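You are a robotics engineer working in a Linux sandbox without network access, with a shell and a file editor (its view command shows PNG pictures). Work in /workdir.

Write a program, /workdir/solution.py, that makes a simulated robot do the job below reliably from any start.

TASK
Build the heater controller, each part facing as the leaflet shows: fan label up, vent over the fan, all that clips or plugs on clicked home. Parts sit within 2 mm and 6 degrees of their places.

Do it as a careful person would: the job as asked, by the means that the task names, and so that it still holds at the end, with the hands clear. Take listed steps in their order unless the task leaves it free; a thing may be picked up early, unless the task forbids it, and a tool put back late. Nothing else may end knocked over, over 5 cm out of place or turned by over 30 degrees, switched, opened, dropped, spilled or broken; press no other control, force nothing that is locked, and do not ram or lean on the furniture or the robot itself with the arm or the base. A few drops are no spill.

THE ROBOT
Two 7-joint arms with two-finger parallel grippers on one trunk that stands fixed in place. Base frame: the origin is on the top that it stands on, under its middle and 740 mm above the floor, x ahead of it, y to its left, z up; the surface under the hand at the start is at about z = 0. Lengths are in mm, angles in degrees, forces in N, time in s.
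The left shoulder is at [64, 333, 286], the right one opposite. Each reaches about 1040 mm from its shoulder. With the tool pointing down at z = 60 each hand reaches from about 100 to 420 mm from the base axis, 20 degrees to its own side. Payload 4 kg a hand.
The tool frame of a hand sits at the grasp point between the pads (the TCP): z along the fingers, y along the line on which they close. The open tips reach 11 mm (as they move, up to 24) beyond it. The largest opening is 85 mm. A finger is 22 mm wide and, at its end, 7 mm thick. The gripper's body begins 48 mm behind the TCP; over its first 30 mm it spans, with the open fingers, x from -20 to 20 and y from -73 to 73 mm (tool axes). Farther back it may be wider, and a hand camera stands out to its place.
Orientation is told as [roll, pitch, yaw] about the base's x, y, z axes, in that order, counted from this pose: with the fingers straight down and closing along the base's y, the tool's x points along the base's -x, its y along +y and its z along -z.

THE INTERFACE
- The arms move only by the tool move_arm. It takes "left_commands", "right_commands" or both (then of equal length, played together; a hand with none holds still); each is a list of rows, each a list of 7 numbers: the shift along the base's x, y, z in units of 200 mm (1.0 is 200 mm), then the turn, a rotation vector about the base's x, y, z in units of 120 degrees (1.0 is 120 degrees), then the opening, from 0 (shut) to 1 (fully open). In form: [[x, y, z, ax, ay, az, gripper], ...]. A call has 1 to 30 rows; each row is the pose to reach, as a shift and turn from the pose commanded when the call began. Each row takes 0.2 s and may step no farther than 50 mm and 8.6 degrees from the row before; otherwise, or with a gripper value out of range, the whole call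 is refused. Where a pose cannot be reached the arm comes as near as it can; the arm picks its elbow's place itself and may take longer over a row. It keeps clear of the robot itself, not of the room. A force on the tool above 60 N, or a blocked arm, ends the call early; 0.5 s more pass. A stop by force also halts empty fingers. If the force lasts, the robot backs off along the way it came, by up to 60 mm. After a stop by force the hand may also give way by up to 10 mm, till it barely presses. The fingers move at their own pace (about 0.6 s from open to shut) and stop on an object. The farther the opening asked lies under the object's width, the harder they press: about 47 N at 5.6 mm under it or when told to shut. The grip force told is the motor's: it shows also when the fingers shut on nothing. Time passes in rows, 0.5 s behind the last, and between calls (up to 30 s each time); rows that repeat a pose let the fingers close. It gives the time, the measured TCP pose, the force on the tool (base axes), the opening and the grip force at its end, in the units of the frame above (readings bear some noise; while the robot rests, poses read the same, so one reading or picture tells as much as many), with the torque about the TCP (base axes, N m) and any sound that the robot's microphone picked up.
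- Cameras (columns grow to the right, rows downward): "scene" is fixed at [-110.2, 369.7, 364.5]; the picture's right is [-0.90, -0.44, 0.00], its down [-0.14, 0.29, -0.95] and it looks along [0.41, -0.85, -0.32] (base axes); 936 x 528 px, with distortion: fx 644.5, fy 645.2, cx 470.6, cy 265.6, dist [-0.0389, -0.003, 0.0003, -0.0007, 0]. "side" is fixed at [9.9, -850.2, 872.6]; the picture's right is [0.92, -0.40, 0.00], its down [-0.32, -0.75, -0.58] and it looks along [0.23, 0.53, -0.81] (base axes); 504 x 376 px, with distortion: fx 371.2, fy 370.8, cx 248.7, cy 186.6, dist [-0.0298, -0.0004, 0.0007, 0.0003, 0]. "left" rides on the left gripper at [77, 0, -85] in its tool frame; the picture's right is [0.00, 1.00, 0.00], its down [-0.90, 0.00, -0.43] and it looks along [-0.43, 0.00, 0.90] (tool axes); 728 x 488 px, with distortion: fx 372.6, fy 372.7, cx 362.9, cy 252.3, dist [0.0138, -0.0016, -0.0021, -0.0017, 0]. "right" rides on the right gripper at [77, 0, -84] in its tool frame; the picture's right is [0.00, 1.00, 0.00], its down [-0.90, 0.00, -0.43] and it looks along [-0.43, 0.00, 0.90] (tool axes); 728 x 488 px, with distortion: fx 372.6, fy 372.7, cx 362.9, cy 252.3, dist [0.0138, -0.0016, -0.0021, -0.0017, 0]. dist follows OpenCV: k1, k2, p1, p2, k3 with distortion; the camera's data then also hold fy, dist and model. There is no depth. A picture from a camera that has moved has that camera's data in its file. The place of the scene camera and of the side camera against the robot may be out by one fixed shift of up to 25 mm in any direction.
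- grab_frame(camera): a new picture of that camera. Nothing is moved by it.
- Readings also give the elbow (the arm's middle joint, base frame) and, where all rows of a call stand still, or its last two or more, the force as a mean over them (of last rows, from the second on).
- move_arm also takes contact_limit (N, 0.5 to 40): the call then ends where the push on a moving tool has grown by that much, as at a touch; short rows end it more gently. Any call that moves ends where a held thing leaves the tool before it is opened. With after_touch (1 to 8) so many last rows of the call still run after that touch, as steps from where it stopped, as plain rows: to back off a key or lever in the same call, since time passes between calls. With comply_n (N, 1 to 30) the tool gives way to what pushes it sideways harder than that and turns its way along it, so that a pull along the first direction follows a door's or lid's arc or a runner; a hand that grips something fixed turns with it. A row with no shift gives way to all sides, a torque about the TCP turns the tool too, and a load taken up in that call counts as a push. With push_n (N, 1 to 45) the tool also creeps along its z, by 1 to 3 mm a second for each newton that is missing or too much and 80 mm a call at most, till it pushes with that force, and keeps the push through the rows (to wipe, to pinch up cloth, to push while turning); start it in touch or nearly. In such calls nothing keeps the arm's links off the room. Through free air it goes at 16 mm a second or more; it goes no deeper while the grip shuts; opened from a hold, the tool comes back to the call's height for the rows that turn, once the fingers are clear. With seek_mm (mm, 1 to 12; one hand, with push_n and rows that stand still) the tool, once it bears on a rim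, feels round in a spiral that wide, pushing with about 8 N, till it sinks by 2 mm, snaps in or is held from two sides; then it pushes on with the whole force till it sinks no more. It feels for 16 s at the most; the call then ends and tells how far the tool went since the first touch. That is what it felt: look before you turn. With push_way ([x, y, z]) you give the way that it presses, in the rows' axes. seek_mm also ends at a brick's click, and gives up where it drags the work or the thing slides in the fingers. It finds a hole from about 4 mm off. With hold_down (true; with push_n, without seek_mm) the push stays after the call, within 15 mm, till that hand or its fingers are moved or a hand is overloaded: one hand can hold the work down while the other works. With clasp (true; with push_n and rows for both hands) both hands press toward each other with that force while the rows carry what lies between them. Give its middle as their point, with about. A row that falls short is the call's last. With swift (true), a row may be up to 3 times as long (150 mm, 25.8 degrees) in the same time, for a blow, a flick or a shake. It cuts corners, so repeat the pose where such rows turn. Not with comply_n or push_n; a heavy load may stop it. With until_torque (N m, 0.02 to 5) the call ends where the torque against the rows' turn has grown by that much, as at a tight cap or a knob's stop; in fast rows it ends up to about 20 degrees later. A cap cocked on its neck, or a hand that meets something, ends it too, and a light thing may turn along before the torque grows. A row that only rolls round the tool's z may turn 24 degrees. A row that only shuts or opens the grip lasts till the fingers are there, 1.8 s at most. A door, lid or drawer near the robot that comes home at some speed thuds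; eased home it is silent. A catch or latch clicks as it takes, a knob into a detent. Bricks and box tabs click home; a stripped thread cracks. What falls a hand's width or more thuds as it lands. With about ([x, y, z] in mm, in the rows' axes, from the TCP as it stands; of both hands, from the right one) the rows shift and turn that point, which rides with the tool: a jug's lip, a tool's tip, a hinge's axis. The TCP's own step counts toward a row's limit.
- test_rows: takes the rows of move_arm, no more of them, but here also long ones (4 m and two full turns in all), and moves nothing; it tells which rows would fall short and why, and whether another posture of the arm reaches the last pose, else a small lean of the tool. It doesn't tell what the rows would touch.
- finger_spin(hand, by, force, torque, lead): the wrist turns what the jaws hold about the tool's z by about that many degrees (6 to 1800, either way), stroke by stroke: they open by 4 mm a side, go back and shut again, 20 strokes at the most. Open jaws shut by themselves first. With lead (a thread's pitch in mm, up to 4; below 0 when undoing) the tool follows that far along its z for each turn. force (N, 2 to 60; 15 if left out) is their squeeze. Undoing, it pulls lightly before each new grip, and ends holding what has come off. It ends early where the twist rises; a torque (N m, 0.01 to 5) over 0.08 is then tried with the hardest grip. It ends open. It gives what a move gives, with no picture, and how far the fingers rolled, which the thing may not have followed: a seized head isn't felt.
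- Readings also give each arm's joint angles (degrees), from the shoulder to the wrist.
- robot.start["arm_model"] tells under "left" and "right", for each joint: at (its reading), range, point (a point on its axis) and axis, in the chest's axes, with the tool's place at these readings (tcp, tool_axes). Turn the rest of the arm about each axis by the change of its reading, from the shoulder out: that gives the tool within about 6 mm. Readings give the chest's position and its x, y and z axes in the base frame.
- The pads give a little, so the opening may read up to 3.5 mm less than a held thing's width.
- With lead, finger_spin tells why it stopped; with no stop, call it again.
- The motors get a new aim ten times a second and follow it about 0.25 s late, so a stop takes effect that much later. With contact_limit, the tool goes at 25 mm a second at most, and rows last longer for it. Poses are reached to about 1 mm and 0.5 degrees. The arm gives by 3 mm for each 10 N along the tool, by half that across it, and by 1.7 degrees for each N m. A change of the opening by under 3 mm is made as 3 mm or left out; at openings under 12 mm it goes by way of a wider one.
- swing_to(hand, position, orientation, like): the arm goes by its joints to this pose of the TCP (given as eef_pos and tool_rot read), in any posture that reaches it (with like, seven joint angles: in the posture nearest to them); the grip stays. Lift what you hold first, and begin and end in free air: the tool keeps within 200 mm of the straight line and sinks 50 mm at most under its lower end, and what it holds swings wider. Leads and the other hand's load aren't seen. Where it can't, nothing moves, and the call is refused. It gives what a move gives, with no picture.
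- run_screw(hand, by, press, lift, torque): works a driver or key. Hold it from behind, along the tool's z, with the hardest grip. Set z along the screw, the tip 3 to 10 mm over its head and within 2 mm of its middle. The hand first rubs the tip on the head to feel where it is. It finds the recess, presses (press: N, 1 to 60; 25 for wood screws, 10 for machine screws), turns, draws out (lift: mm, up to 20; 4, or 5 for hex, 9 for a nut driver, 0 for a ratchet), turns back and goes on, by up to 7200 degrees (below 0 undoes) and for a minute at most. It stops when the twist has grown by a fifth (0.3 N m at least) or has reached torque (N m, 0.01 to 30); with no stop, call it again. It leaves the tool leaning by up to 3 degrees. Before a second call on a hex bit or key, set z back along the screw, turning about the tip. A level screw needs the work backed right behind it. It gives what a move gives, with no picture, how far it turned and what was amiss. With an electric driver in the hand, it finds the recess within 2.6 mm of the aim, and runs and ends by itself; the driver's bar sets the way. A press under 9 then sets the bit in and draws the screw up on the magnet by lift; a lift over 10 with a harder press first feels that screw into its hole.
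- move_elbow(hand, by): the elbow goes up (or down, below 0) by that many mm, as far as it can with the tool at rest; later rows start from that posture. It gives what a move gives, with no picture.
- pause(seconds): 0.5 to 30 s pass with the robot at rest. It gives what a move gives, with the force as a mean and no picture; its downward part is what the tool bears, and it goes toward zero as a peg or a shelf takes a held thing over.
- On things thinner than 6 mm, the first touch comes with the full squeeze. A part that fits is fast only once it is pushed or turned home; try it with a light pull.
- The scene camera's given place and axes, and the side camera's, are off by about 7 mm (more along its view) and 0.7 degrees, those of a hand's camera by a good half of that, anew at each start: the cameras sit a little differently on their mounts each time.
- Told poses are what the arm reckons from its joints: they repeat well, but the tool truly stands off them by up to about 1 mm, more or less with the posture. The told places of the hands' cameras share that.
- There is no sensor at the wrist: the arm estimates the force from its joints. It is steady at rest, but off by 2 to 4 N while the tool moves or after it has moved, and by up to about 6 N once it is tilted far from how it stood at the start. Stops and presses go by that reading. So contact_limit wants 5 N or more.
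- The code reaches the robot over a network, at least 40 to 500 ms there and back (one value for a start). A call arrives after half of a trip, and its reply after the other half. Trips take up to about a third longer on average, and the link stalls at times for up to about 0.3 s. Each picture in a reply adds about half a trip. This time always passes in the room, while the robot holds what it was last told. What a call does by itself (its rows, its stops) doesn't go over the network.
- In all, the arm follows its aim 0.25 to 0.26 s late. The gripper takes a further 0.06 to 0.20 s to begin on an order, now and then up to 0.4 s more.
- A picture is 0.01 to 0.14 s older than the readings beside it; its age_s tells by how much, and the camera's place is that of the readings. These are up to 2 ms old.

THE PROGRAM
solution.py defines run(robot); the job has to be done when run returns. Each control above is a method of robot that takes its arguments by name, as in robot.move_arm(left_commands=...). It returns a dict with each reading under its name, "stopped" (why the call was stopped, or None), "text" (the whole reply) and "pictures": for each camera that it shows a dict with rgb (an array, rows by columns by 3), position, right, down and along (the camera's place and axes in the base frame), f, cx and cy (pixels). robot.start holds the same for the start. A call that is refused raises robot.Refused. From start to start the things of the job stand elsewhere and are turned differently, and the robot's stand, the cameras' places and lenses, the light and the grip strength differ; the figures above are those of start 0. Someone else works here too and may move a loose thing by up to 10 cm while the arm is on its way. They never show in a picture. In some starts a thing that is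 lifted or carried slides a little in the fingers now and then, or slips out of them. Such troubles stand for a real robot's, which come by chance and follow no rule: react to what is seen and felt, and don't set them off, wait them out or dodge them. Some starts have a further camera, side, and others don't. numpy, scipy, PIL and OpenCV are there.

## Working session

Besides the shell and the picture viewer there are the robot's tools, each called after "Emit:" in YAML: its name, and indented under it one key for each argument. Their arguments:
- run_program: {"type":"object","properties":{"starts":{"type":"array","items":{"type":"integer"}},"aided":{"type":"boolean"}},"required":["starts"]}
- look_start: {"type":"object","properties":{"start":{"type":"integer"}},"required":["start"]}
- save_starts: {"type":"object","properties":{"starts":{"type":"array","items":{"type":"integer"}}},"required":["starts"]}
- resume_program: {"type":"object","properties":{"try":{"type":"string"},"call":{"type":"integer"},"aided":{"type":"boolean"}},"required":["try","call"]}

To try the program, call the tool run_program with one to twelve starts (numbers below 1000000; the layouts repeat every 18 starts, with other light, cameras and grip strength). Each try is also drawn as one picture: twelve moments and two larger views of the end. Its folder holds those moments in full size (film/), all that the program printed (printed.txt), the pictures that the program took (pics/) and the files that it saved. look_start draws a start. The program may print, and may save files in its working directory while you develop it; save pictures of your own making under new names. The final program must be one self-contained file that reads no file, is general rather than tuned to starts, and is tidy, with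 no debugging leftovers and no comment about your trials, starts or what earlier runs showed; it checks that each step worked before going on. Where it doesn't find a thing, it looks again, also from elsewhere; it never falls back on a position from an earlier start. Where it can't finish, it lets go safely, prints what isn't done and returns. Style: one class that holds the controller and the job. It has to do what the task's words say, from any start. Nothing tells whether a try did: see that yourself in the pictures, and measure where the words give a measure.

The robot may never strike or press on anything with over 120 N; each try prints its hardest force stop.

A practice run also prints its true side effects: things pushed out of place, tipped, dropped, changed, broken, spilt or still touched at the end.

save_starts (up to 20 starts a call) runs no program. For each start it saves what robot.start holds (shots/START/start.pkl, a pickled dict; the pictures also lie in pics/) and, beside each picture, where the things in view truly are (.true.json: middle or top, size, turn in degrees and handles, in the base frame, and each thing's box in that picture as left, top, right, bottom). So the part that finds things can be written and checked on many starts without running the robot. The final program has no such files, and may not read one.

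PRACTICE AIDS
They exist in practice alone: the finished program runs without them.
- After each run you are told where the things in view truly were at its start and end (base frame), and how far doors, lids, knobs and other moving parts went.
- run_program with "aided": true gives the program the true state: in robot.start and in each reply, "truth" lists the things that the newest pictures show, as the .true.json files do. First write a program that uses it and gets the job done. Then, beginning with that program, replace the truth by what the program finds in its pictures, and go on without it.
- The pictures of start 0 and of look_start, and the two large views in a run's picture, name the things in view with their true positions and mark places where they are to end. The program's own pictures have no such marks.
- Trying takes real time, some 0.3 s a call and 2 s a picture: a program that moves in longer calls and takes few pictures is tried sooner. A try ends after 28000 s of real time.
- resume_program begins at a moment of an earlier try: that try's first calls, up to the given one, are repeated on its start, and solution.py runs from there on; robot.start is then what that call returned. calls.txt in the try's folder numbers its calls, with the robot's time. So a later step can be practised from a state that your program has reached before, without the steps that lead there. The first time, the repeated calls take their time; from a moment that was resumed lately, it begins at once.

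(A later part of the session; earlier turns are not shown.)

```bash
cd /workdir && cat dev/p_head.py dev/p_parts.py
```

```text
"""Builds the heater controller with two arms and their hand cameras.

Every part is a small model of boxes and rods. Fitting these models to pictures finds the parts, and a height map
made of them plans the grasps and the ways. Each step is checked by sight or feel and repeated if it went wrong.
"""
from contextlib import suppress
from functools import lru_cache
from itertools import islice, product
from types import SimpleNamespace

import cv2
import numpy as np
from scipy.spatial.distance import cdist
from scipy.spatial.transform import Rotation

# ---------------------------------------------------------------- the parts

# Materials: the colour of a face that looks up and of one that does not, with the bench balanced.
MATERIALS = {
    'bench': ((120, 150, 125), (120, 150, 125)),
    'unknown': ((0, 0, 0), (0, 0, 0)),
    'grey': ((160, 161, 160), (56, 57, 57)),
    'black': ((55, 55, 55), (24, 28, 24)),
    'hole': ((35, 25, 20), (25, 20, 16)),
    'finger': ((130, 130, 120), (130, 130, 120)),
    'white': ((235, 232, 220), (86, 90, 76)),
    'metal': ((205, 202, 195), (92, 88, 78)),
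    'orange': ((222, 124, 62), (80, 40, 14)),
    'yellow': ((231, 200, 62), (80, 70, 19)),
    'red': ((209, 67, 58), (68, 26, 20)),
    'blue': ((76, 120, 193), (31, 50, 72)),
    'purple': ((140, 105, 178), (38, 29, 54)),
    'lime': ((125, 222, 128), (38, 88, 43)),
    'laminate': ((60, 146, 79), (20, 55, 28)),
    'lcd': ((145, 154, 128), (58, 64, 48)),
    'copper': ((217, 143, 77), (84, 52, 24)),
}
MATERIAL = {name: k for k, name in enumerate(MATERIALS)}
UNKNOWN = MATERIAL['unknown']
COLOURS = np.array([top for top, _ in MATERIALS.values()], float)
FEATURES = np.array([[0.2, 0.7, 0.3], [0.2, -0.7, 0.3], [0.2, 0.0, -0.6]], np.float32)
PALETTE = np.array([c for top, side in MATERIALS.values() for c in (side, top)], float)
SHADES = PALETTE @ FEATURES
CUBE = np.array([[x, y, z] for x in (-1, 1) for y in (-1, 1) for z in (-1, 1)])
RING = np.array([[np.cos(a), np.sin(a), z] for a in np.arange(16) * np.pi / 8 for z in (-1, 1)])
LATTICE = np.stack(np.meshgrid(*[[-0.4, -0.13, 0.13, 0.4]] * 3), -1).reshape(-1, 3)
MOUNT_SPREAD = np.array([8, 8, 8, 2, 2, 2])
ON_BENCH = np.eye(6)[[0, 1, 5]]


def box(material, width, depth, z0, z1, x=0.0, y=0.0):
    return [[x, y, (z0 + z1) / 2, width / 2, depth / 2, (z1 - z0) / 2, 0, MATERIAL[material]]]


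def rod(material, diameter, z0, z1, x=0.0, y=0.0):
    return [[x, y, (z0 + z1) / 2, diameter / 2, diameter / 2, (z1 - z0) / 2, 1, MATERIAL[material]]]


def fence(material, width, depth, wall, z0, z1, x=0.0, y=0.0):
    return [solid for s in (1, -1) for solid in
            box(material, width, wall, z0, z1, x, y + s * (depth - wall) / 2)
            + box(material, wall, depth, z0, z1, x + s * (width - wall) / 2, y)]


def kind(solids, host, seats, turns, grips, tip, entry, floor=0.0, centre=(0, 0), snaps=True):
    """A part. Its seats are told in its host's frame; turns is how many turns about its z look alike.
    grips maps the directions in which the fingers may close to its width; they meet it at centre,
    their tips at height tip and above floor. entry is how far above a seat it first touches."""
    return SimpleNamespace(solids=np.array(solids, float), host=host, seats=seats, count=len(seats) or 1, turns=turns,
                           grips=grips, point=np.array([*centre, tip], float), entry=entry, floor=floor, snaps=snaps)


def all_round(width):
    return dict.fromkeys(range(0, 360, 15), width)


def two_ways(along_x, along_y):
    return {0: along_x, 90: along_y, 180: along_x, 270: along_y}


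def one_way(along_y):
    return {90: along_y, 270: along_y}


ROUND = 360
PINS = [(x, y) for x in (-73, 17) for y in (21, -21)]
HOLES = [(x + 28, y) for x, y in PINS]
SHAFTS = [(-62, -30), (62, -30)]
# The parts in the leaflet's order. The base's x points to the fan, its y away from the front.
KINDS = {
    'base': kind(
        box('grey', 187, 119, 0, 5) + fence('grey', 180.3, 112.1, 3.2, 5, 12)
        + fence('grey', 47, 47, 3.2, 5, 11.3, 59, 26) + fence('grey', 26.9, 40.9, 3.2, 5, 11.3, 47, -30)
        + fence('grey', 20, 30.7, 3.2, 5, 11.3, 75, -30)
        + [solid for x, y in PINS for solid in rod('grey', 4.9, 5, 24, x, y)],
        None, [], 1, {}, tip=0, entry=0),
    'spacer': kind(
        rod('orange', 12, 0, 10) + rod('hole', 5.3, -0.05, 10.05),
        'base', [(x, y, 5) for x, y in PINS], ROUND, all_round(12), tip=3.5, entry=18.5, snaps=False),
    'board': kind(
        box('laminate', 104, 56, 0, 2)
        + fence('black', 17.2, 21.1, 2.4, 2, 8.7, -29) + fence('black', 17.2, 21.1, 2.4, 2, 8.7, -9)
        + fence('black', 19.3, 33.1, 2.4, 2, 8.7, 12) + fence('lime', 14.2, 25.2, 2.4, 2, 8.7, 30.6)
        + [solid for x, y in HOLES for solid in rod('hole', 5.7, -0.05, 2.05, x, y)],
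        'base', [(-28, 0, 15)], 1, one_way(33.1), tip=3.5, entry=8.5, floor=2, centre=(11, 0), snaps=False),
    'clip': kind(
        rod('yellow', 13, 0, 11.5) + rod('hole', 5, -0.05, 0),
        'base', [(x, y, 17) for x, y in PINS], ROUND, all_round(13), tip=4, entry=6.5),
    'relay': kind(
        box('black', 12, 16, 0, 7) + box('blue', 16, 19, 7, 22),
        'board', [(-29, 0, 2), (-9, 0, 2)], 2, two_ways(16, 19), tip=13, entry=7, floor=11.6),
    'radio': kind(
        box('black', 14, 28, 0, 7.5) + box('red', 18, 34, 7.5, 9.1) + box('metal', 16, 18, 9.1, 17, 0, -5)
        + box('copper', 14, 9, 9.1, 9.2, 0, 11),
        'board', [(12, 0, 2)], 1, one_way(18), tip=10.5, entry=7, floor=9.1, centre=(0, -5)),
    'plug': kind(
        box('black', 9, 20, 0, 7) + box('lime', 12, 22, 7, 20),
        'board', [(30.6, 0, 2)], 2, two_ways(12, 22), tip=13, entry=7, floor=11.6),
    'fan': kind(
        box('black', 40, 40, 0, 20) + rod('white', 15.6, 20, 20.1),
        'base', [(59, 26, 5)], 4, two_ways(40, 40), tip=9.5, entry=7, floor=7, snaps=False),
    'sensor': kind(
        box('white', 13, 24, 0, 24)
        + [box('hole', 13.1, 3.2, z, z + 2, 0, y)[0] for y in (-7.5, -2.5, 2.5, 7.5) for z in (10, 14, 18)],
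        'base', [(75, -30, 5)], 2, two_ways(13, 24), tip=11, entry=7, floor=7, snaps=False),
    'power': kind(
        box('purple', 20, 34, 0, 21) + box('white', 13, 28, 21, 21.1),
        'base', [(47, -30, 5)], 2, two_ways(20, 34), tip=10, entry=7, floor=7, snaps=False),
    'hood': kind(
        box('black', 187, 119, 0, 42) + fence('black', 56.4, 34.5, 3, 42, 50)
        + fence('white', 46.3, 42.3, 1.7, 42, 42.1, 61, 26)
        + [solid for x, y in SHAFTS for solid in rod('metal', 10, 42, 44, x, y) + rod('metal', 5.7, 44, 52, x, y)],
        'base', [(0, 0, 5)], 1, two_ways(56.4, 34.5), tip=43.5, entry=7, floor=42),
    'display': kind(
        box('white', 50, 28, 0, 19) + box('lcd', 44, 22, 19, 19.1) + box('black', 44, 8, 19, 19.12, 0, -7),
        'hood', [(0, 0, 42)], 1, two_ways(50, 28), tip=10.5, entry=8, floor=8),
    'knob': kind(
        rod('red', 20, 0, 14) + rod('hole', 6, -0.05, 0),
        'hood', [(x, y, 44) for x, y in SHAFTS], ROUND, all_round(20), tip=4, entry=8),
}
# The board is handed over on a rest, and the relays and the plug on their sides.
BOARD_REST = np.array(box('blue', 80, 44, -13, -10) + box('blue', 8, 44, -10, 0, 30) + box('blue', 8, 44, -10, 0, -30))
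LYING = ('relay', 'plug')
# Wide parts stay face up wherever they land.
WIDE = ('base', 'board', 'hood')
# These only rest in their pockets till the hood is on.
POCKETED = ('fan', 'sensor', 'power')


def part(name, T, seat=None, doubtful=False, **notes):
    """A part that stands at T. A doubtful one may be something else, or lie another way up."""
    return SimpleNamespace(name=name, kind=KINDS[name], T=T, seat=seat, doubtful=doubtful, inspected=False,
                           checked=False, **notes)
```

```bash
cd /workdir && cat dev/p_job.py | sed -n 1,430p
```

```text
# ---------------------------------------------------------------- the job

HANDS = ('left', 'right')
SEAT_TILTS = (0, 6, -6, 12, -12, 18, -18, 25, -25, 32, -32)
PICK_TILTS = SEAT_TILTS + (39, -39, 45, -45, 51, 57)
CRAMPED = (np.inf, 3.0, 1.2, 0.3, 0.0)
LOOK_HEIGHT, HOVER = 45.0, 38.0
KIT_RADIUS = 470.0
# Where an idle hand may wait: how far out from its shoulder, and how high.
PARKING = ((460, 230), (380, 230), (480, 450), (420, 450), (400, 345), (320, 200))
# Stretched farther from its shoulder, an arm gives up before it presses firmly.
FIRM_REACH = 580.0
# An elbow stays this far from the wall, and may wander this far in a row.
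ELBOW_SPARE, ELBOW_STEP = 110.0, 35.0
WITH_HEIGHT = np.eye(6)[[0, 1, 2, 5]]
# Where to aim, along and across the fingers, when a part does not go in at once.
PROBES = [(0, 0), (0.9, 0), (-0.9, 0), (0, 0.9), (0, -0.9), (1.8, 0), (-1.8, 0)]
# Forces: a part rests in its seat; it is stuck on the rim; the fingers still hold it; the firmest press.
SEATED, STUCK, HELD, FIRM = 9.0, 16.0, 26.0, 49.0


class Builder:
    """Builds the heater controller. A step that goes wrong raises RuntimeError."""

    def __init__(self, robot):
        self.robot, self.state = robot, robot.start
        self.grip = dict.fromkeys(HANDS, 85.0)
        self.mount = {hand: inverse(self.tool(hand)) @ told_camera(robot.start['pictures'][hand]) for hand in HANDS}
        self.white = dict.fromkeys(HANDS)
        self.parked = set()
        self.things, self.fixtures = [], []
        self.last_seen, self.refuted = {}, []
        self.failed, self.dead_ends, self.blocked, self.reviewed = [], [], 0, False
        self.ground, self.on_bench, self.held = np.full(GRID_SHAPE, WALL, np.float32), None, None

    # ---- moving

    def tool(self, hand):
        R = Rotation.from_euler('xyz', self.state[hand + '_tool_rot'], degrees=True).as_matrix()
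        return pose(R, self.state[hand + '_eef_pos']) @ DOWN

    def force(self, hand):
        return np.array(self.state[hand + '_force'], float)

    def rows(self, hand, poses):
        start, rows, last = self.tool(hand), [], np.zeros(3)
        for P in poses:
            vector = rotation_vector(P @ inverse(start))
            other_way = vector * (1 - 360 / max(np.linalg.norm(vector), 1e-9))
            last = min((vector, other_way), key=lambda v, last=last: np.linalg.norm(v - last))
            rows.append([*((P[:3, 3] - start[:3, 3]) / 200).tolist(), *(last / 120).tolist(), self.grip[hand] / 85])
        return {hand + '_commands': rows}

    def play(self, hand, poses, **options):
        """Move through poses; tells whether nothing stopped the arm."""
        self.parked.discard(hand)
        poses = [P for ends in zip([self.tool(hand)] + poses, poses) for P in line(*ends, 48)]
        for first in range(0, len(poses), 20):
            self.state = self.robot.move_arm(**self.rows(hand, poses[first:first + 20]), **options)
            if self.state['stopped']:
                return False
        return True

    def follow(self, hand, poses, **options):
        """Move through poses that have to be reached."""
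        for _ in range(2):
            if not self.play(hand, poses, **options):
                raise RuntimeError(f'the {hand} arm was stopped: {self.state["stopped"]}')
            distance, angle = apart(self.tool(hand), poses[-1])
            if distance < 3 and angle < 2:
                return
            if distance > 20 or angle > 7:
                break
            poses = poses[-1:] * 2
        raise RuntimeError(f'the {hand} arm fell short')

    def glide(self, hand, goal, exact=False, **options):
        """Move straight to a pose; if exact, take out what error is left."""
        self.follow(hand, line(self.tool(hand), goal) + [goal] * 2 * exact, **options)
        for _ in range(3 * exact):
            if np.linalg.norm((self.tool(hand) - goal)[:2, 3]) > 0.35 or apart(self.tool(hand), goal)[1] > 0.3:
                self.follow(hand, [goal] * 3)

    def set_grip(self, hand, opening):
        self.grip[hand] = float(np.clip(opening, 0, 85))
        self.play(hand, [self.tool(hand)] * 3)

    def from_other_arm(self, hand, P):
        """How far a hand at P is from the other arm as that stands."""
        other = HANDS[hand == 'left']
        joints = [SHOULDERS[other], self.state[other + '_elbow'], *apply(self.tool(other), [(0, 0, -WRIST), (0, 0, 0)])]
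        middles = np.concatenate([np.linspace(*ends, 12) for ends in zip(joints, joints[1:])])
        radii = np.repeat([60, 60, 125], 12)
        return (cdist(apply(P, hand_points(50)[::4]), middles[2:]) - radii[2:]).min()

    def past_other_arm(self, hand, ways):
        """Those of these ways that keep clear of the other arm."""
        least = min(0, self.from_other_arm(hand, self.tool(hand)) - 5)
        return (way for way in islice(ways, 28) if all(self.from_other_arm(hand, P) >= least for P in way[::-1]))

    def can_follow(self, hand, poses):
        picks = np.unique(np.linspace(0, len(poses) - 1, 30).round().astype(int))
        try:
            reply = self.robot.test_rows(**self.rows(hand, [poses[k] for k in picks]))
        except self.robot.Refused:
            return False
        return hand + ' hand would fall short' not in reply

    def scene(self, *without):
        """The known things that stand somewhere, as models with their poses."""
        return [(t.kind.solids, t.T) for t in self.things if not any(t is other for other in without)] + self.fixtures

    def maps(self, *without):
        return terrain(self.ground, self.scene(*without) + [(POSTS, np.eye(4))])

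    def ways_to(self, hand, goal, opening):
        points = hand_points(round(max(self.state[hand + '_finger_gap'], opening)))
        if self.held and self.held.hand == hand:
            points = np.r_[points, apply(self.held.T, part_points(self.held.name))]
        return routes(hand, self.tool(hand), goal, points, self.maps())

    def elbow_room(self, hand):
        """How much nearer to the wall an elbow may come; infinite if it cannot reach the wall."""
        if from_wall(self.ground, SHOULDERS[hand]) > UPPER_ARM + ELBOW_SPARE:
            return np.inf
        return from_wall(self.ground, self.state[hand + '_elbow']) - ELBOW_SPARE

    def has_drifted(self, hand):
        """Whether an elbow is no longer over the line from the shoulder to the wrist."""
        aside = turn('z', heading(wrist_of(hand, self.tool(hand))[0]))[:3, 1]
        return (abs(aside @ (self.state[hand + '_elbow'] - SHOULDERS[hand])) > np.clip(self.elbow_room(hand), 25, 70)
                or abs(self.state[hand + '_joint angles'][2]) > 45)

    def unwatched_rows(self, hand):
        """For how many rows an elbow may be left to wander, which it does fastest while the wrist is straight."""
        rows, spare = 6 if self.has_drifted(hand) else 20, self.elbow_room(hand)
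        if np.isfinite(spare):
            rows = min(rows, max(2, spare / ELBOW_STEP), (abs(self.state[hand + '_joint angles'][5]) - 25) / 6)
        return max(1, int(rows))

    def raise_elbow(self, hand):
        if self.has_drifted(hand):
            self.state = self.robot.move_elbow(hand=hand, by=150)

    def is_twisted(self, hand):
        joints = self.state[hand + '_joint angles']
        return joints[1] < 0 or abs(joints[2]) > 75 or abs(joints[4]) > 115

    def untwist(self, hand):
        """Swing an arm, high over the bench, into its usual posture with no joint turned round."""
        self.park(HANDS[hand == 'left'])
        start, maps = self.tool(hand), self.maps()
        self.play(hand, line(start, shift(z=max(0, 330 - start[2, 3])) @ start))
        spots = [(azimuth, round_shoulder(hand, radius, azimuth, 350))
                 for azimuth in range(-90, 91, 15) for radius in (430, 370)]
        spots = [(azimuth, position) for azimuth, position in spots if room(maps, position + RING * (280, 280, 0))
                 and self.from_other_arm(hand, stance(position, azimuth + 180)) > 80]
        for azimuth, position in sorted(spots, key=lambda spot: np.linalg.norm(spot[1] - start[:3, 3]))[:8]:
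            try:
                self.state = self.robot.swing_to(
                    hand=hand, position=position.tolist(), orientation=[0, 0, wrap(azimuth + 180)],
                    like=[azimuth * (1 if hand == 'right' else -1), 18, 0, 78, 0, 84, 0])
                return
            except self.robot.Refused:
                continue

    def try_travel(self, hand, goal, opening=None):
        """Go to a pose over whatever stands in the way, if the arm can; tells whether it did."""
        ways = islice(self.past_other_arm(hand, self.ways_to(hand, goal, opening or 0)), 6)
        poses = next((way for way in ways if self.can_follow(hand, way)), None)
        if not poses:
            return False
        if opening is not None:
            self.grip[hand] = opening
        while poses:
            count = self.unwatched_rows(hand)
            self.follow(hand, poses[:count])
            self.raise_elbow(hand)
            poses = poses[count:]
        return True

    def travel(self, hand, goal, opening=None):
        if not self.try_travel(hand, goal, opening):
            raise RuntimeError(f'there is no free way for the {hand} hand')

    def park(self, hand):
        """Take an arm as far out of the other's way as the room allows."""
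        if hand in self.parked:
            return
        maps, present = self.maps(), np.clip(wrist_of(hand, self.tool(hand))[1], -90, 90)
        azimuths = np.array([90, 65, 40, 15, -10, -18, -25, -32, -40, -55]) * (1 if hand == 'left' else -1)
        for azimuth, (radius, z), roll in product(azimuths, PARKING, (present, 0, 90, -90)):
            P = stance(round_shoulder(hand, radius, azimuth, z), azimuth + 180 + roll)
            if room(maps, apply(P, hand_points(85)), 12) > 2 and self.try_travel(hand, P):
                break
        self.parked.add(hand)

    def push(self, hand, goal, entry, force):
        """Feel the way down to a pose, press till a snap, a force or the arm's limit, and take the load off again.
        Gives the height that is left, whether it snapped, and whether it is stuck on the rim."""
        start, rest = self.tool(hand)[:3, 3], self.force(hand)
        asked, load, height = np.zeros(3), np.zeros(3), start[2] - goal[2, 3]
        touch, snapped, stuck = -np.inf, False, False
        while not snapped and height > -4 and load[2] < (STUCK if stuck else force) and asked[2] > -entry - 70:
            free = load[2] < 3 and 2 < height < entry - 2.5
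            step = np.append(0.1 * load[:2] * (np.hypot(*load[:2]) > 3), -min(height + 1, 8) if free else -2.2)
            if not self.play(hand, [shift(*step) @ self.tool(hand)]):
                if load[2] > HELD:
                    return height, self.heard_snap(), False
                raise RuntimeError(f'the {hand} arm was stopped: {self.state["stopped"]}')
            asked += step
            load, height = self.force(hand) - rest, self.tool(hand)[2, 3] - goal[2, 3]
            touch = max(touch, height) if load[2] > 2.5 else -np.inf
            snapped = self.heard_snap()
            stuck = not snapped and height > entry - 1.8 > 0 and touch - height < 1.2
            self.trace('step', height, load, self.state.get('heard'))
        lag = asked - (self.tool(hand)[:3, 3] - start)
        self.play(hand, line(self.tool(hand), shift(*-lag) @ self.tool(hand), 6))
        self.trace('pushed', hand, goal, rest)
        return height, snapped or self.heard_snap(), stuck

    def heard_snap(self):
        return any(sound in str(self.state.get('heard')) for sound in ('snap', 'click'))

    # ---- seeing

    def look(self, hand):
        self.state = self.robot.pause(seconds=0.5)
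        picture = self.robot.grab_frame(camera=hand)['pictures'][hand]
        view = make_view(picture, self.tool(hand) @ self.mount[hand], self.white[hand])
        view.hand, view.tool, view.gap = hand, self.tool(hand), self.state[hand + '_finger_gap']
        view.blind = [(POSTS, np.eye(4)), (np.r_[finger_solids(view.gap), KNUCKLES], view.tool)]
        if self.held:
            view.blind.append((self.held.kind.solids, self.tool(self.held.hand) @ self.held.T))
        self.white[hand] = view.white
        return view

    def survey(self):
        """Look all round with both hands, find the parts, and learn the cameras and the ground."""
        views = []
        for hand in HANDS:
            start = self.tool(hand)
            out = start[:3, 3] - SHOULDERS[hand]
            lookout = round_shoulder(hand, np.clip(np.hypot(*out[:2]), 370, 430), heading(out), 370)
            self.glide(hand, pose(start[:3, :3], lookout))
        for hand in HANDS:
            start = self.tool(hand)
            side = np.copysign(1, self.state[hand + '_joint angles'][6] * (1 if hand == 'right' else -1))
            for roll in range(145, -146, -58):
                self.glide(hand, stance(start[:3, 3], heading(wrist_of(hand, start)[0]) + 180 + side * roll))
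                views.append(self.look(hand))
        # Close neighbours are told apart only once the cameras are known, so this is done twice.
        for _ in range(2):
            self.take_stock(sight_things(views, KINDS))
            for hand in HANDS:
                self.mount[hand] = adjust(self.things, [v for v in views if v.hand == hand], self.mount[hand])
        self.ground, self.on_bench = foreign_heights(views, self.scene())

    def take_stock(self, found):
        """Keep the likeliest things of each kind, as many as the job needs."""
        self.things = [t for t in found if t.name == 'base'][:1]
        found = sorted((t for t in found if self.credit(t) > 0.45), key=self.credit, reverse=True)
        self.things = [t for name, kind in KINDS.items() for t in [t for t in found if t.name == name][:kind.count]]
        for thing in self.things:
            thing.doubtful = self.credit(thing) < 0.52
        self.trace('extra', found)

    def credit(self, thing):
        """How much a sighting counts: less far from the base, where other work lies, or if it was false before."""
        middle = middle_of(thing.kind.solids, thing.T)
        far = max([np.linalg.norm(middle - base.T[:3, 3]) - KIT_RADIUS for base in self.known('base')] + [0])
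        if np.linalg.norm(middle[:2] - self.last_seen.get(thing.name, np.full(3, np.inf))[:2]) < 150:
            far = 0
        refuted = sum(name == thing.name and np.linalg.norm(middle - place) < 25 for name, place in self.refuted)
        return thing.score - min(far / 200, 0.3) - (refuted > 1)

    def known(self, name):
        return [t for t in self.things if t.name == name]

    def loose(self, name):
        return [t for t in self.things if t.name == name and not t.seat]

    def seated(self, name=None):
        return [t for t in self.things if t.seat and name in (None, t.name)]

    def forget(self, thing):
        self.things = [t for t in self.things if t is not thing]
        self.last_seen[thing.name] = thing.T[:3, 3]

    def is_on_work(self, thing):
        base = self.seated('base')[0]
        middle = apply(inverse(base.T), middle_of(thing.kind.solids, thing.T))
        return (np.abs(middle) < bounds(base.kind.solids)[1])[:2].all()

    def assembly(self):
        """What is built so far, as one model in the frame of the controller's base."""
        frame = inverse(self.seated('base')[0].T)
        return np.concatenate([t.kind.solids + np.r_[(frame @ t.T)[:3, 3], np.zeros(5)] for t in self.seated()])

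    def move_assembly(self, T):
        motion = T @ np.linalg.inv(self.seated('base')[0].T)
        for thing in self.seated():
            thing.T = motion @ thing.T

    def refit(self, thing, view):
        """Measure a loose part near where it is expected; tells whether it is there."""
        free = ON_BENCH[:2] if thing.kind.turns == ROUND and abs(thing.T[2, 2]) > 0.9 else ON_BENCH
        score, T = locate(view, thing.kind.solids, thing.T, self.scene(thing), free)
        self.trace('refit', thing.name, view, thing.kind.solids, thing.T, T, self.scene(thing), score)
        there = score > (0.2 if thing.inspected else 0.4)
        if there:
            thing.T = T
        return there

    def refit_assembly(self, view, host='base'):
        """Measure what is built, and then the host of the next part; tells whether it is there."""
        solids, base, others = self.assembly(), self.seated('base')[0], self.scene(*self.seated())
        score, T = locate(view, solids, base.T, others)
        raised, _ = refine([view], solids, T, others, (2.5, 2), WITH_HEIGHT)
        self.trace('refit', 'assembly', view, solids, base.T, raised, others, score)
        if score < (0.26 if np.less(apart(T, base.T), 2.5).all() else 0.4):
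            return False
        self.move_assembly(raised if abs(raised[2, 3]) < 2 else T)
        for thing in self.seated(host) if host != 'base' else ():
            T, quality = refine([view], thing.kind.solids, thing.T, self.scene(thing), (2.5, 2))
            self.trace('refit', host, view, thing.kind.solids, thing.T, T, self.scene(thing), quality)
            if quality > 0.4 and apart(T, thing.T)[0] < 1.2:
                thing.T = T
        return True

    def is_foreign(self, point):
        i, j = cells(point)
        return self.ground[i, j] > 0 or not self.on_bench[i // 4, j // 4]

    def notice(self, view):
        """Take note of parts that lie where none was known; tells whether there are any."""
        names = [name for name, kind in KINDS.items() if len(self.seated(name)) < kind.count]
        found = [t for t in sight_things([view], names, self.scene(), True, self.is_foreign) if self.credit(t) > 0.5]
        self.things += found
        self.trace('noticed', found, view)
        return bool(found)

    def look_at(self, point, height, used):
        """A picture of a place from above, with the hand turned unlike the used yaws; or None."""
        choices = []
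        for hand in [self.held.hand] if self.held else HANDS:
            for yaw in range(0, 360, 20):
                for back in (30, 90, 150) if all(abs(wrap(yaw - other)) > 70 for other in used) else ():
                    P = stance((*point[:2], height), yaw) @ shift(back)
                    cost = (strain(hand, P) + back / 60 + 2 * (hand in self.parked) + 5 * self.is_twisted(hand)
                            + abs(wrist_of(hand, P)[1] - wrist_of(hand, self.tool(hand))[1]) / 200)
                    choices.append((cost, hand, yaw, P))
        maps = self.maps()
        choices = [c for c in choices if np.isfinite(c[0]) and room(maps, apply(c[3], hand_points(85)), 12) > 2]
        for _, hand, yaw, P in sorted(choices, key=lambda c: c[0])[:8]:
            self.park(HANDS[hand == 'left'])
            if self.try_travel(hand, P, None if self.held else 85.0):
                used.append(yaw)
                return self.look(hand)
        return None

    def views_round(self, point, height):
        """Pictures of a place from several sides, and then of the bench ever farther from it."""
        spots = grid_points(4)[self.on_bench & (self.ground[2::4, 2::4] == 0)]
        spots = spots[np.min([np.linalg.norm((spots - s)[:, :2], axis=1) for s in SHOULDERS.values()], axis=0) < 750]
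        spots = spots[np.linalg.norm(spots - point, axis=1).argsort()]
        for count in (3,) + (2,) * 14:
            used = []
            for _ in range(count):
                view = self.look_at(point, height, used)
                if view:
                    yield view
            spots = spots[np.linalg.norm((spots - point)[:, :2], axis=1) > 0.9 * height]
            if not len(spots):
                break
            point, height = spots[0], max(height, 240)

    def inspect(self, thing):
        """Look at a doubtful part from three sides, and settle how it lies or forget it; tells whether it is there."""
        solids, used = thing.kind.solids, []
        middle = middle_of(solids, thing.T)
        height = middle[2] + 75 + size_of(solids).max() / 2
        views = [self.look_at(middle, height + lift, used) for lift in (0, 0, 0, 70, 70) if len(used) < 3]
        views = [view for view in views if view]
        score, T = identify(views, thing.name, thing.T, self.scene(thing)) if views else (0, None)
        self.trace('inspected', thing, views, score, T)
        if score > 0.42:
            thing.T, thing.doubtful, thing.inspected = T, False, True
            self.ground = cleared(self.ground, views, solids, T)
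        else:
            self.things = [t for t in self.things if t is not thing]
            self.refuted.append((thing.name, middle))
            if thing.name not in self.last_seen:
                self.ground = terrain(self.ground, [(solids, thing.T)])[0]
        return score > 0.42

    def search(self, name):
        """Look for one more part of a kind, first where one was last."""
        count = len(self.known(name))
        start = self.last_seen.get(name, np.mean([t.T[:3, 3] for t in self.things], axis=0))
        for view in self.views_round(start, 150 + size_of(KINDS[name].solids).max() / 2):
            self.notice(view)
            for thing in self.known(name)[count:]:
                self.inspect(thing)
            if len(self.known(name)) > count:
                return
            scene = self.scene()
            for thing in sight_things([view], [name], scene, True)[:2] + sight_by_colour(view, name, scene)[:3]:
                if self.credit(thing) > (0.52 if self.is_foreign(thing.T[:3, 3]) else 0.3):
                    self.trace('noticed', [thing], view)
                    self.things.append(thing)
                    if self.inspect(thing):
                        return
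        raise RuntimeError(f'no {name} is to be seen')

    def measure_assembly(self, view, host='base'):
        if not self.refit_assembly(view, host):
            self.search_assembly()
            raise RuntimeError('the base was not where it had been')

    def search_assembly(self):
        solids, base = self.assembly(), self.seated('base')[0]
        others = self.scene(*self.seated())
        for view in self.views_round(base.T[:3, 3], 280):
            if self.refit_assembly(view):
                return
            for middle, area in blobs(~view.bench & ~hidden(view, view.blind + others)):
                score, T = recognise(view, solids, middle, area, rests('base'), others)
```

```bash
cd /workdir && cat dev/t.py dev/snap.py; python3 dev/t.py 3 runs/002_start0/leaf?.png
```

```text
import sys,glob,cv2,numpy as np
fs=[f for a in sys.argv[2:] for f in sorted(glob.glob(a))]
ims=[cv2.imread(f) for f in fs]
for f,i in zip(fs,ims): cv2.putText(i,f.split('/')[-1][:22],(3,12),0,.42,(255,255,255),1,cv2.LINE_AA)
cols=int(sys.argv[1]); h=max(i.shape[0] for i in ims);w=max(i.shape[1] for i in ims)
W=np.zeros((h*((len(ims)+cols-1)//cols),w*cols,3),np.uint8)
for k,i in enumerate(ims): W[k//cols*h:k//cols*h+i.shape[0],k%cols*w:k%cols*w+i.shape[1]]=i
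cv2.imwrite('/tmp/a.png',W); print(W.shape)
import sys,pickle,glob,time,os
src=open('dev/dry.py').read(); exec(src[:src.index('class Dry')])
np.set_printoptions(suppress=True,precision=1,linewidth=200)
def at_view(run,k,cls=None):
    """a Builder as it stood at view k"""
    v=pickle.load(open(f'runs/{run}/v{k:03d}.pkl','rb')); st=dict(v['state']); st['pictures']={h:dict(right=[1,0,0],down=[0,1,0],along=[0,0,1],position=[0,0,0]) for h in HANDS}
    b=(cls or Builder)(Fake(st)); b.ground,b.on_bench=pickle.load(open(f'runs/{run}/ground.pkl','rb')); b.mount=v['mount']; b.fixtures=v['fixtures']
    b.things=[part(n,T,s) for n,T,s in v['things']]
    for t in b.things: t.checked=bool(t.seat)
    return b
def load_view(run,k,mount=None):
    v=pickle.load(open(f'runs/{run}/v{k:03d}.pkl','rb')); p=dict(v['pic']); p['rgb']=cv2.imdecode(p['rgb'],1); h=v['hand']; st=v['state']
    tool=pose(Rotation.from_euler('xyz',st[h+'_tool_rot'],degrees=True).as_matrix(),st[h+'_eef_pos'])@DOWN
    view=make_view(p,tool@(mount or v['mount'])[h],v['white']); view.hand,view.tool,view.gap=h,tool,st[h+'_finger_gap']
    view.blind=[(POSTS,np.eye(4)),(np.r_[finger_solids(view.gap),KNUCKLES],tool)]; return view
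def resurvey(run):
    b=at_view(run,13); return foreign_heights([load_view(run,k,b.mount) for k in range(1,13)],b.scene())
(1464, 2184, 3)
```

View /tmp/a.png

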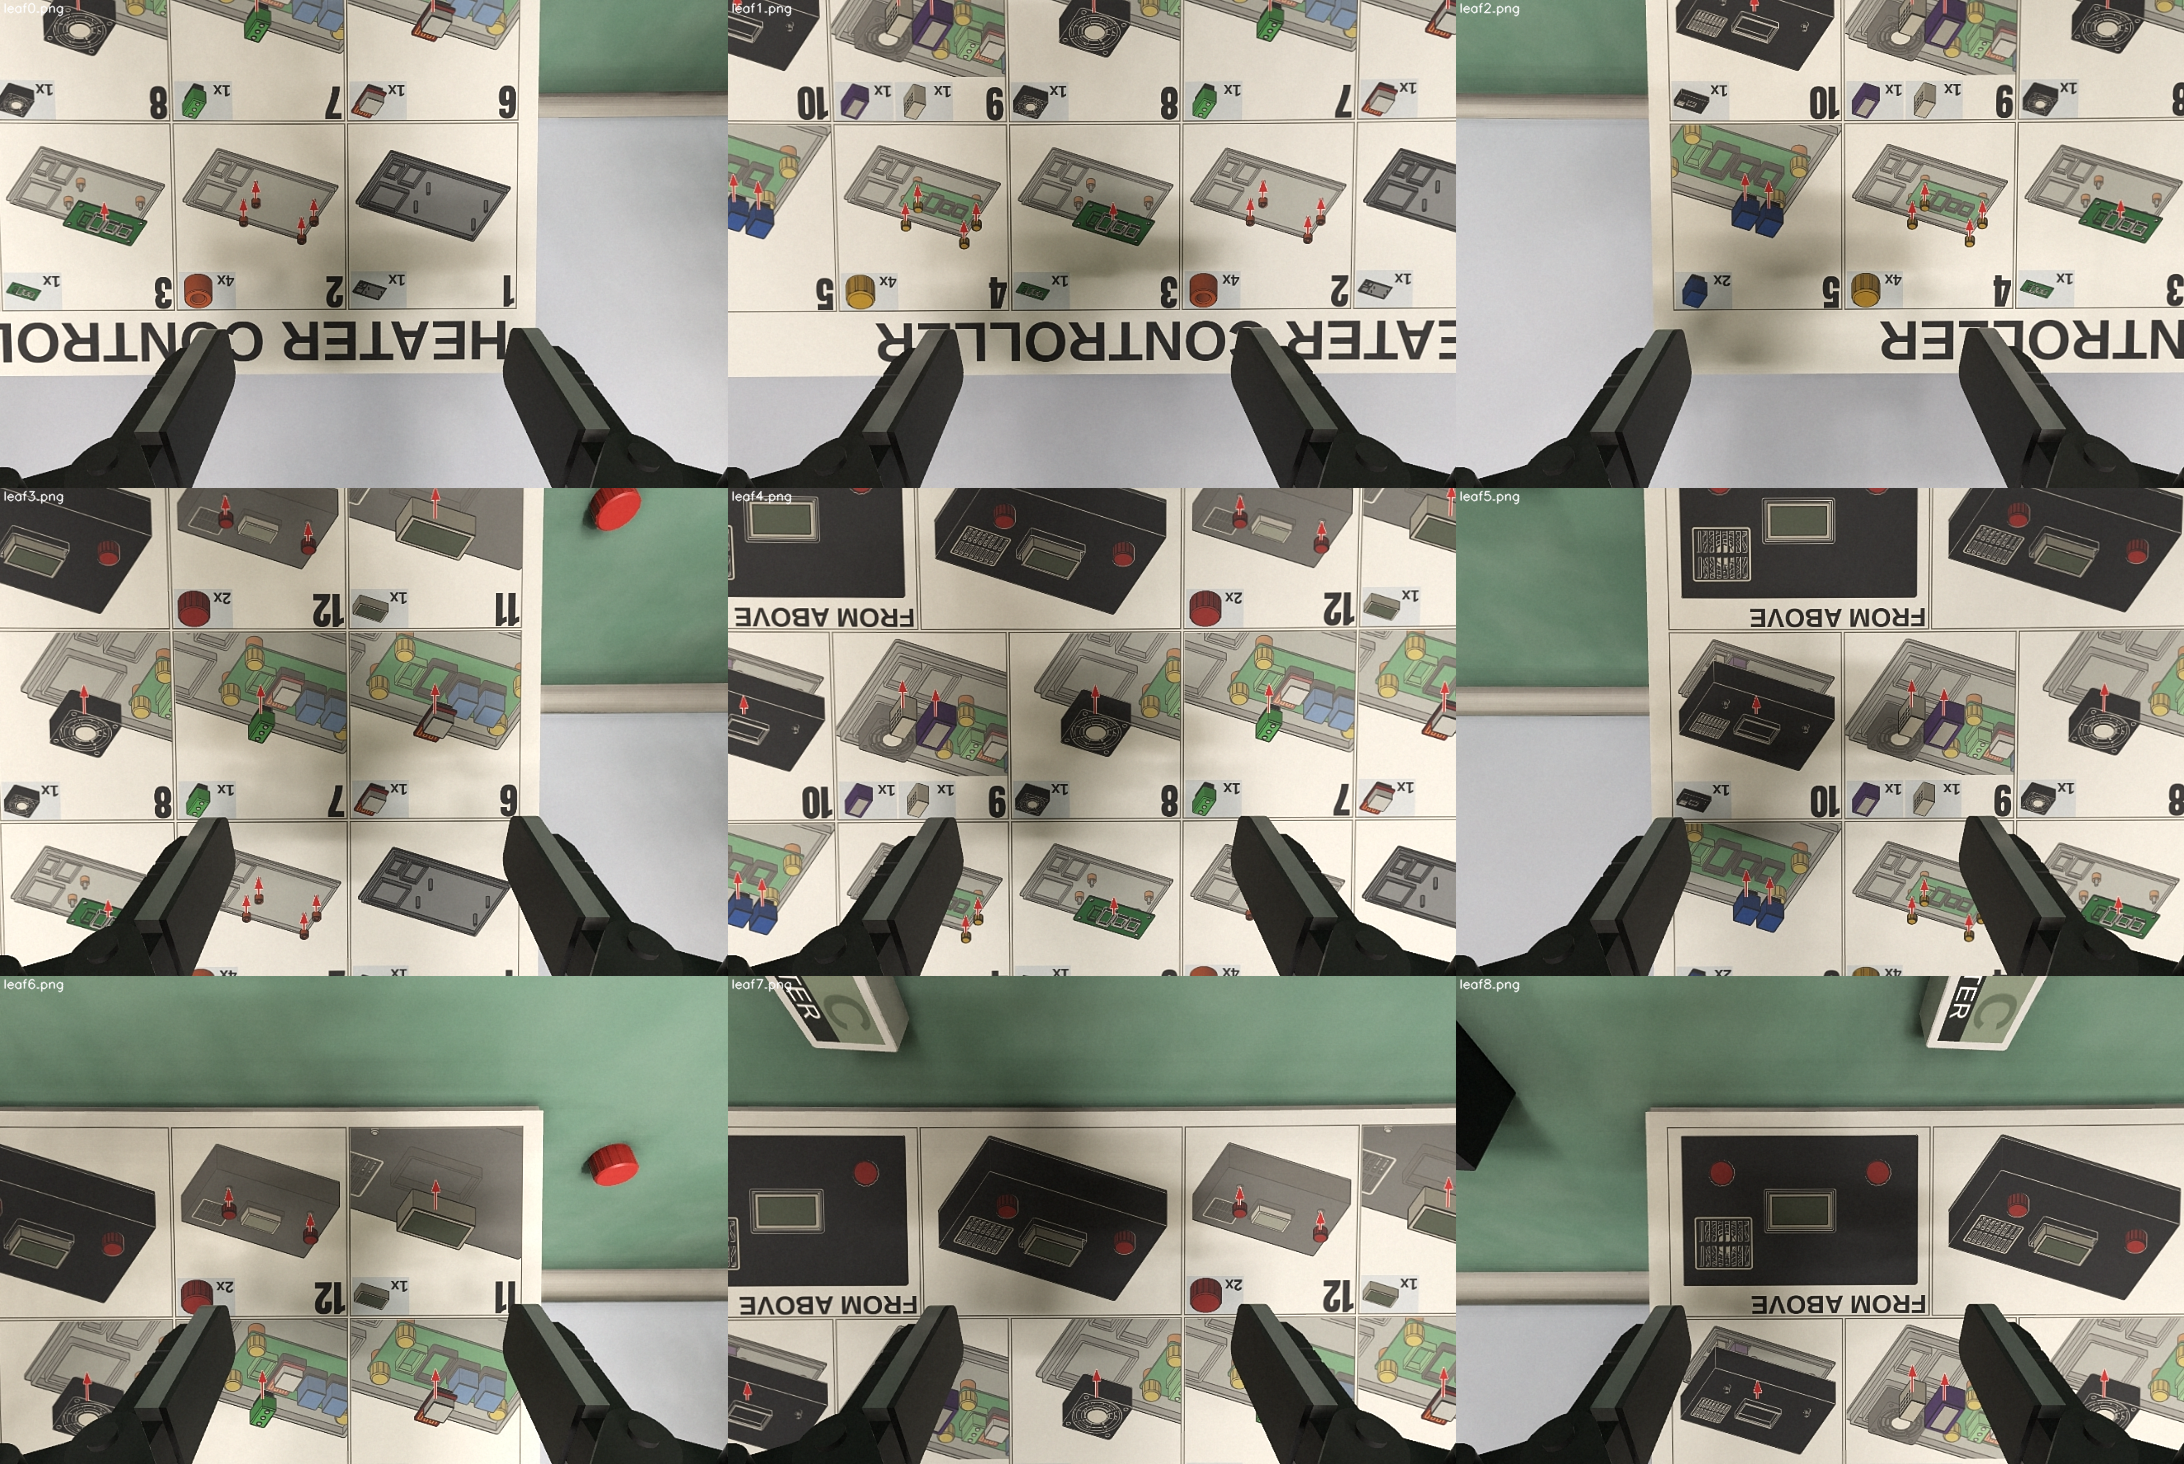

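```bash
cd /workdir && python3 - <<'E'
import cv2,numpy as np
def crop(f,x0,y0,x1,y1,s=5):
    i=cv2.imread(f)[y0:y1,x0:x1][::-1,::-1]
    return cv2.resize(i,(800,800),interpolation=cv2.INTER_CUBIC)
a=crop('runs/002_start0/leaf2.png',212,125,392,310)
b=crop('runs/002_start0/leaf3.png',172,142,350,332)
c=crop('runs/002_start0/leaf4.png',105,142,283,332)
d=crop('runs/002_start0/leaf3.png',345,142,525,332)
cv2.imwrite('/tmp/b.png',np.vstack([np.hstack([a,b]),np.hstack([c,d])]))
E
python3 dev/t.py 2 runs/004_start0/plug?.png
```

```text
(976, 1456, 3)
```

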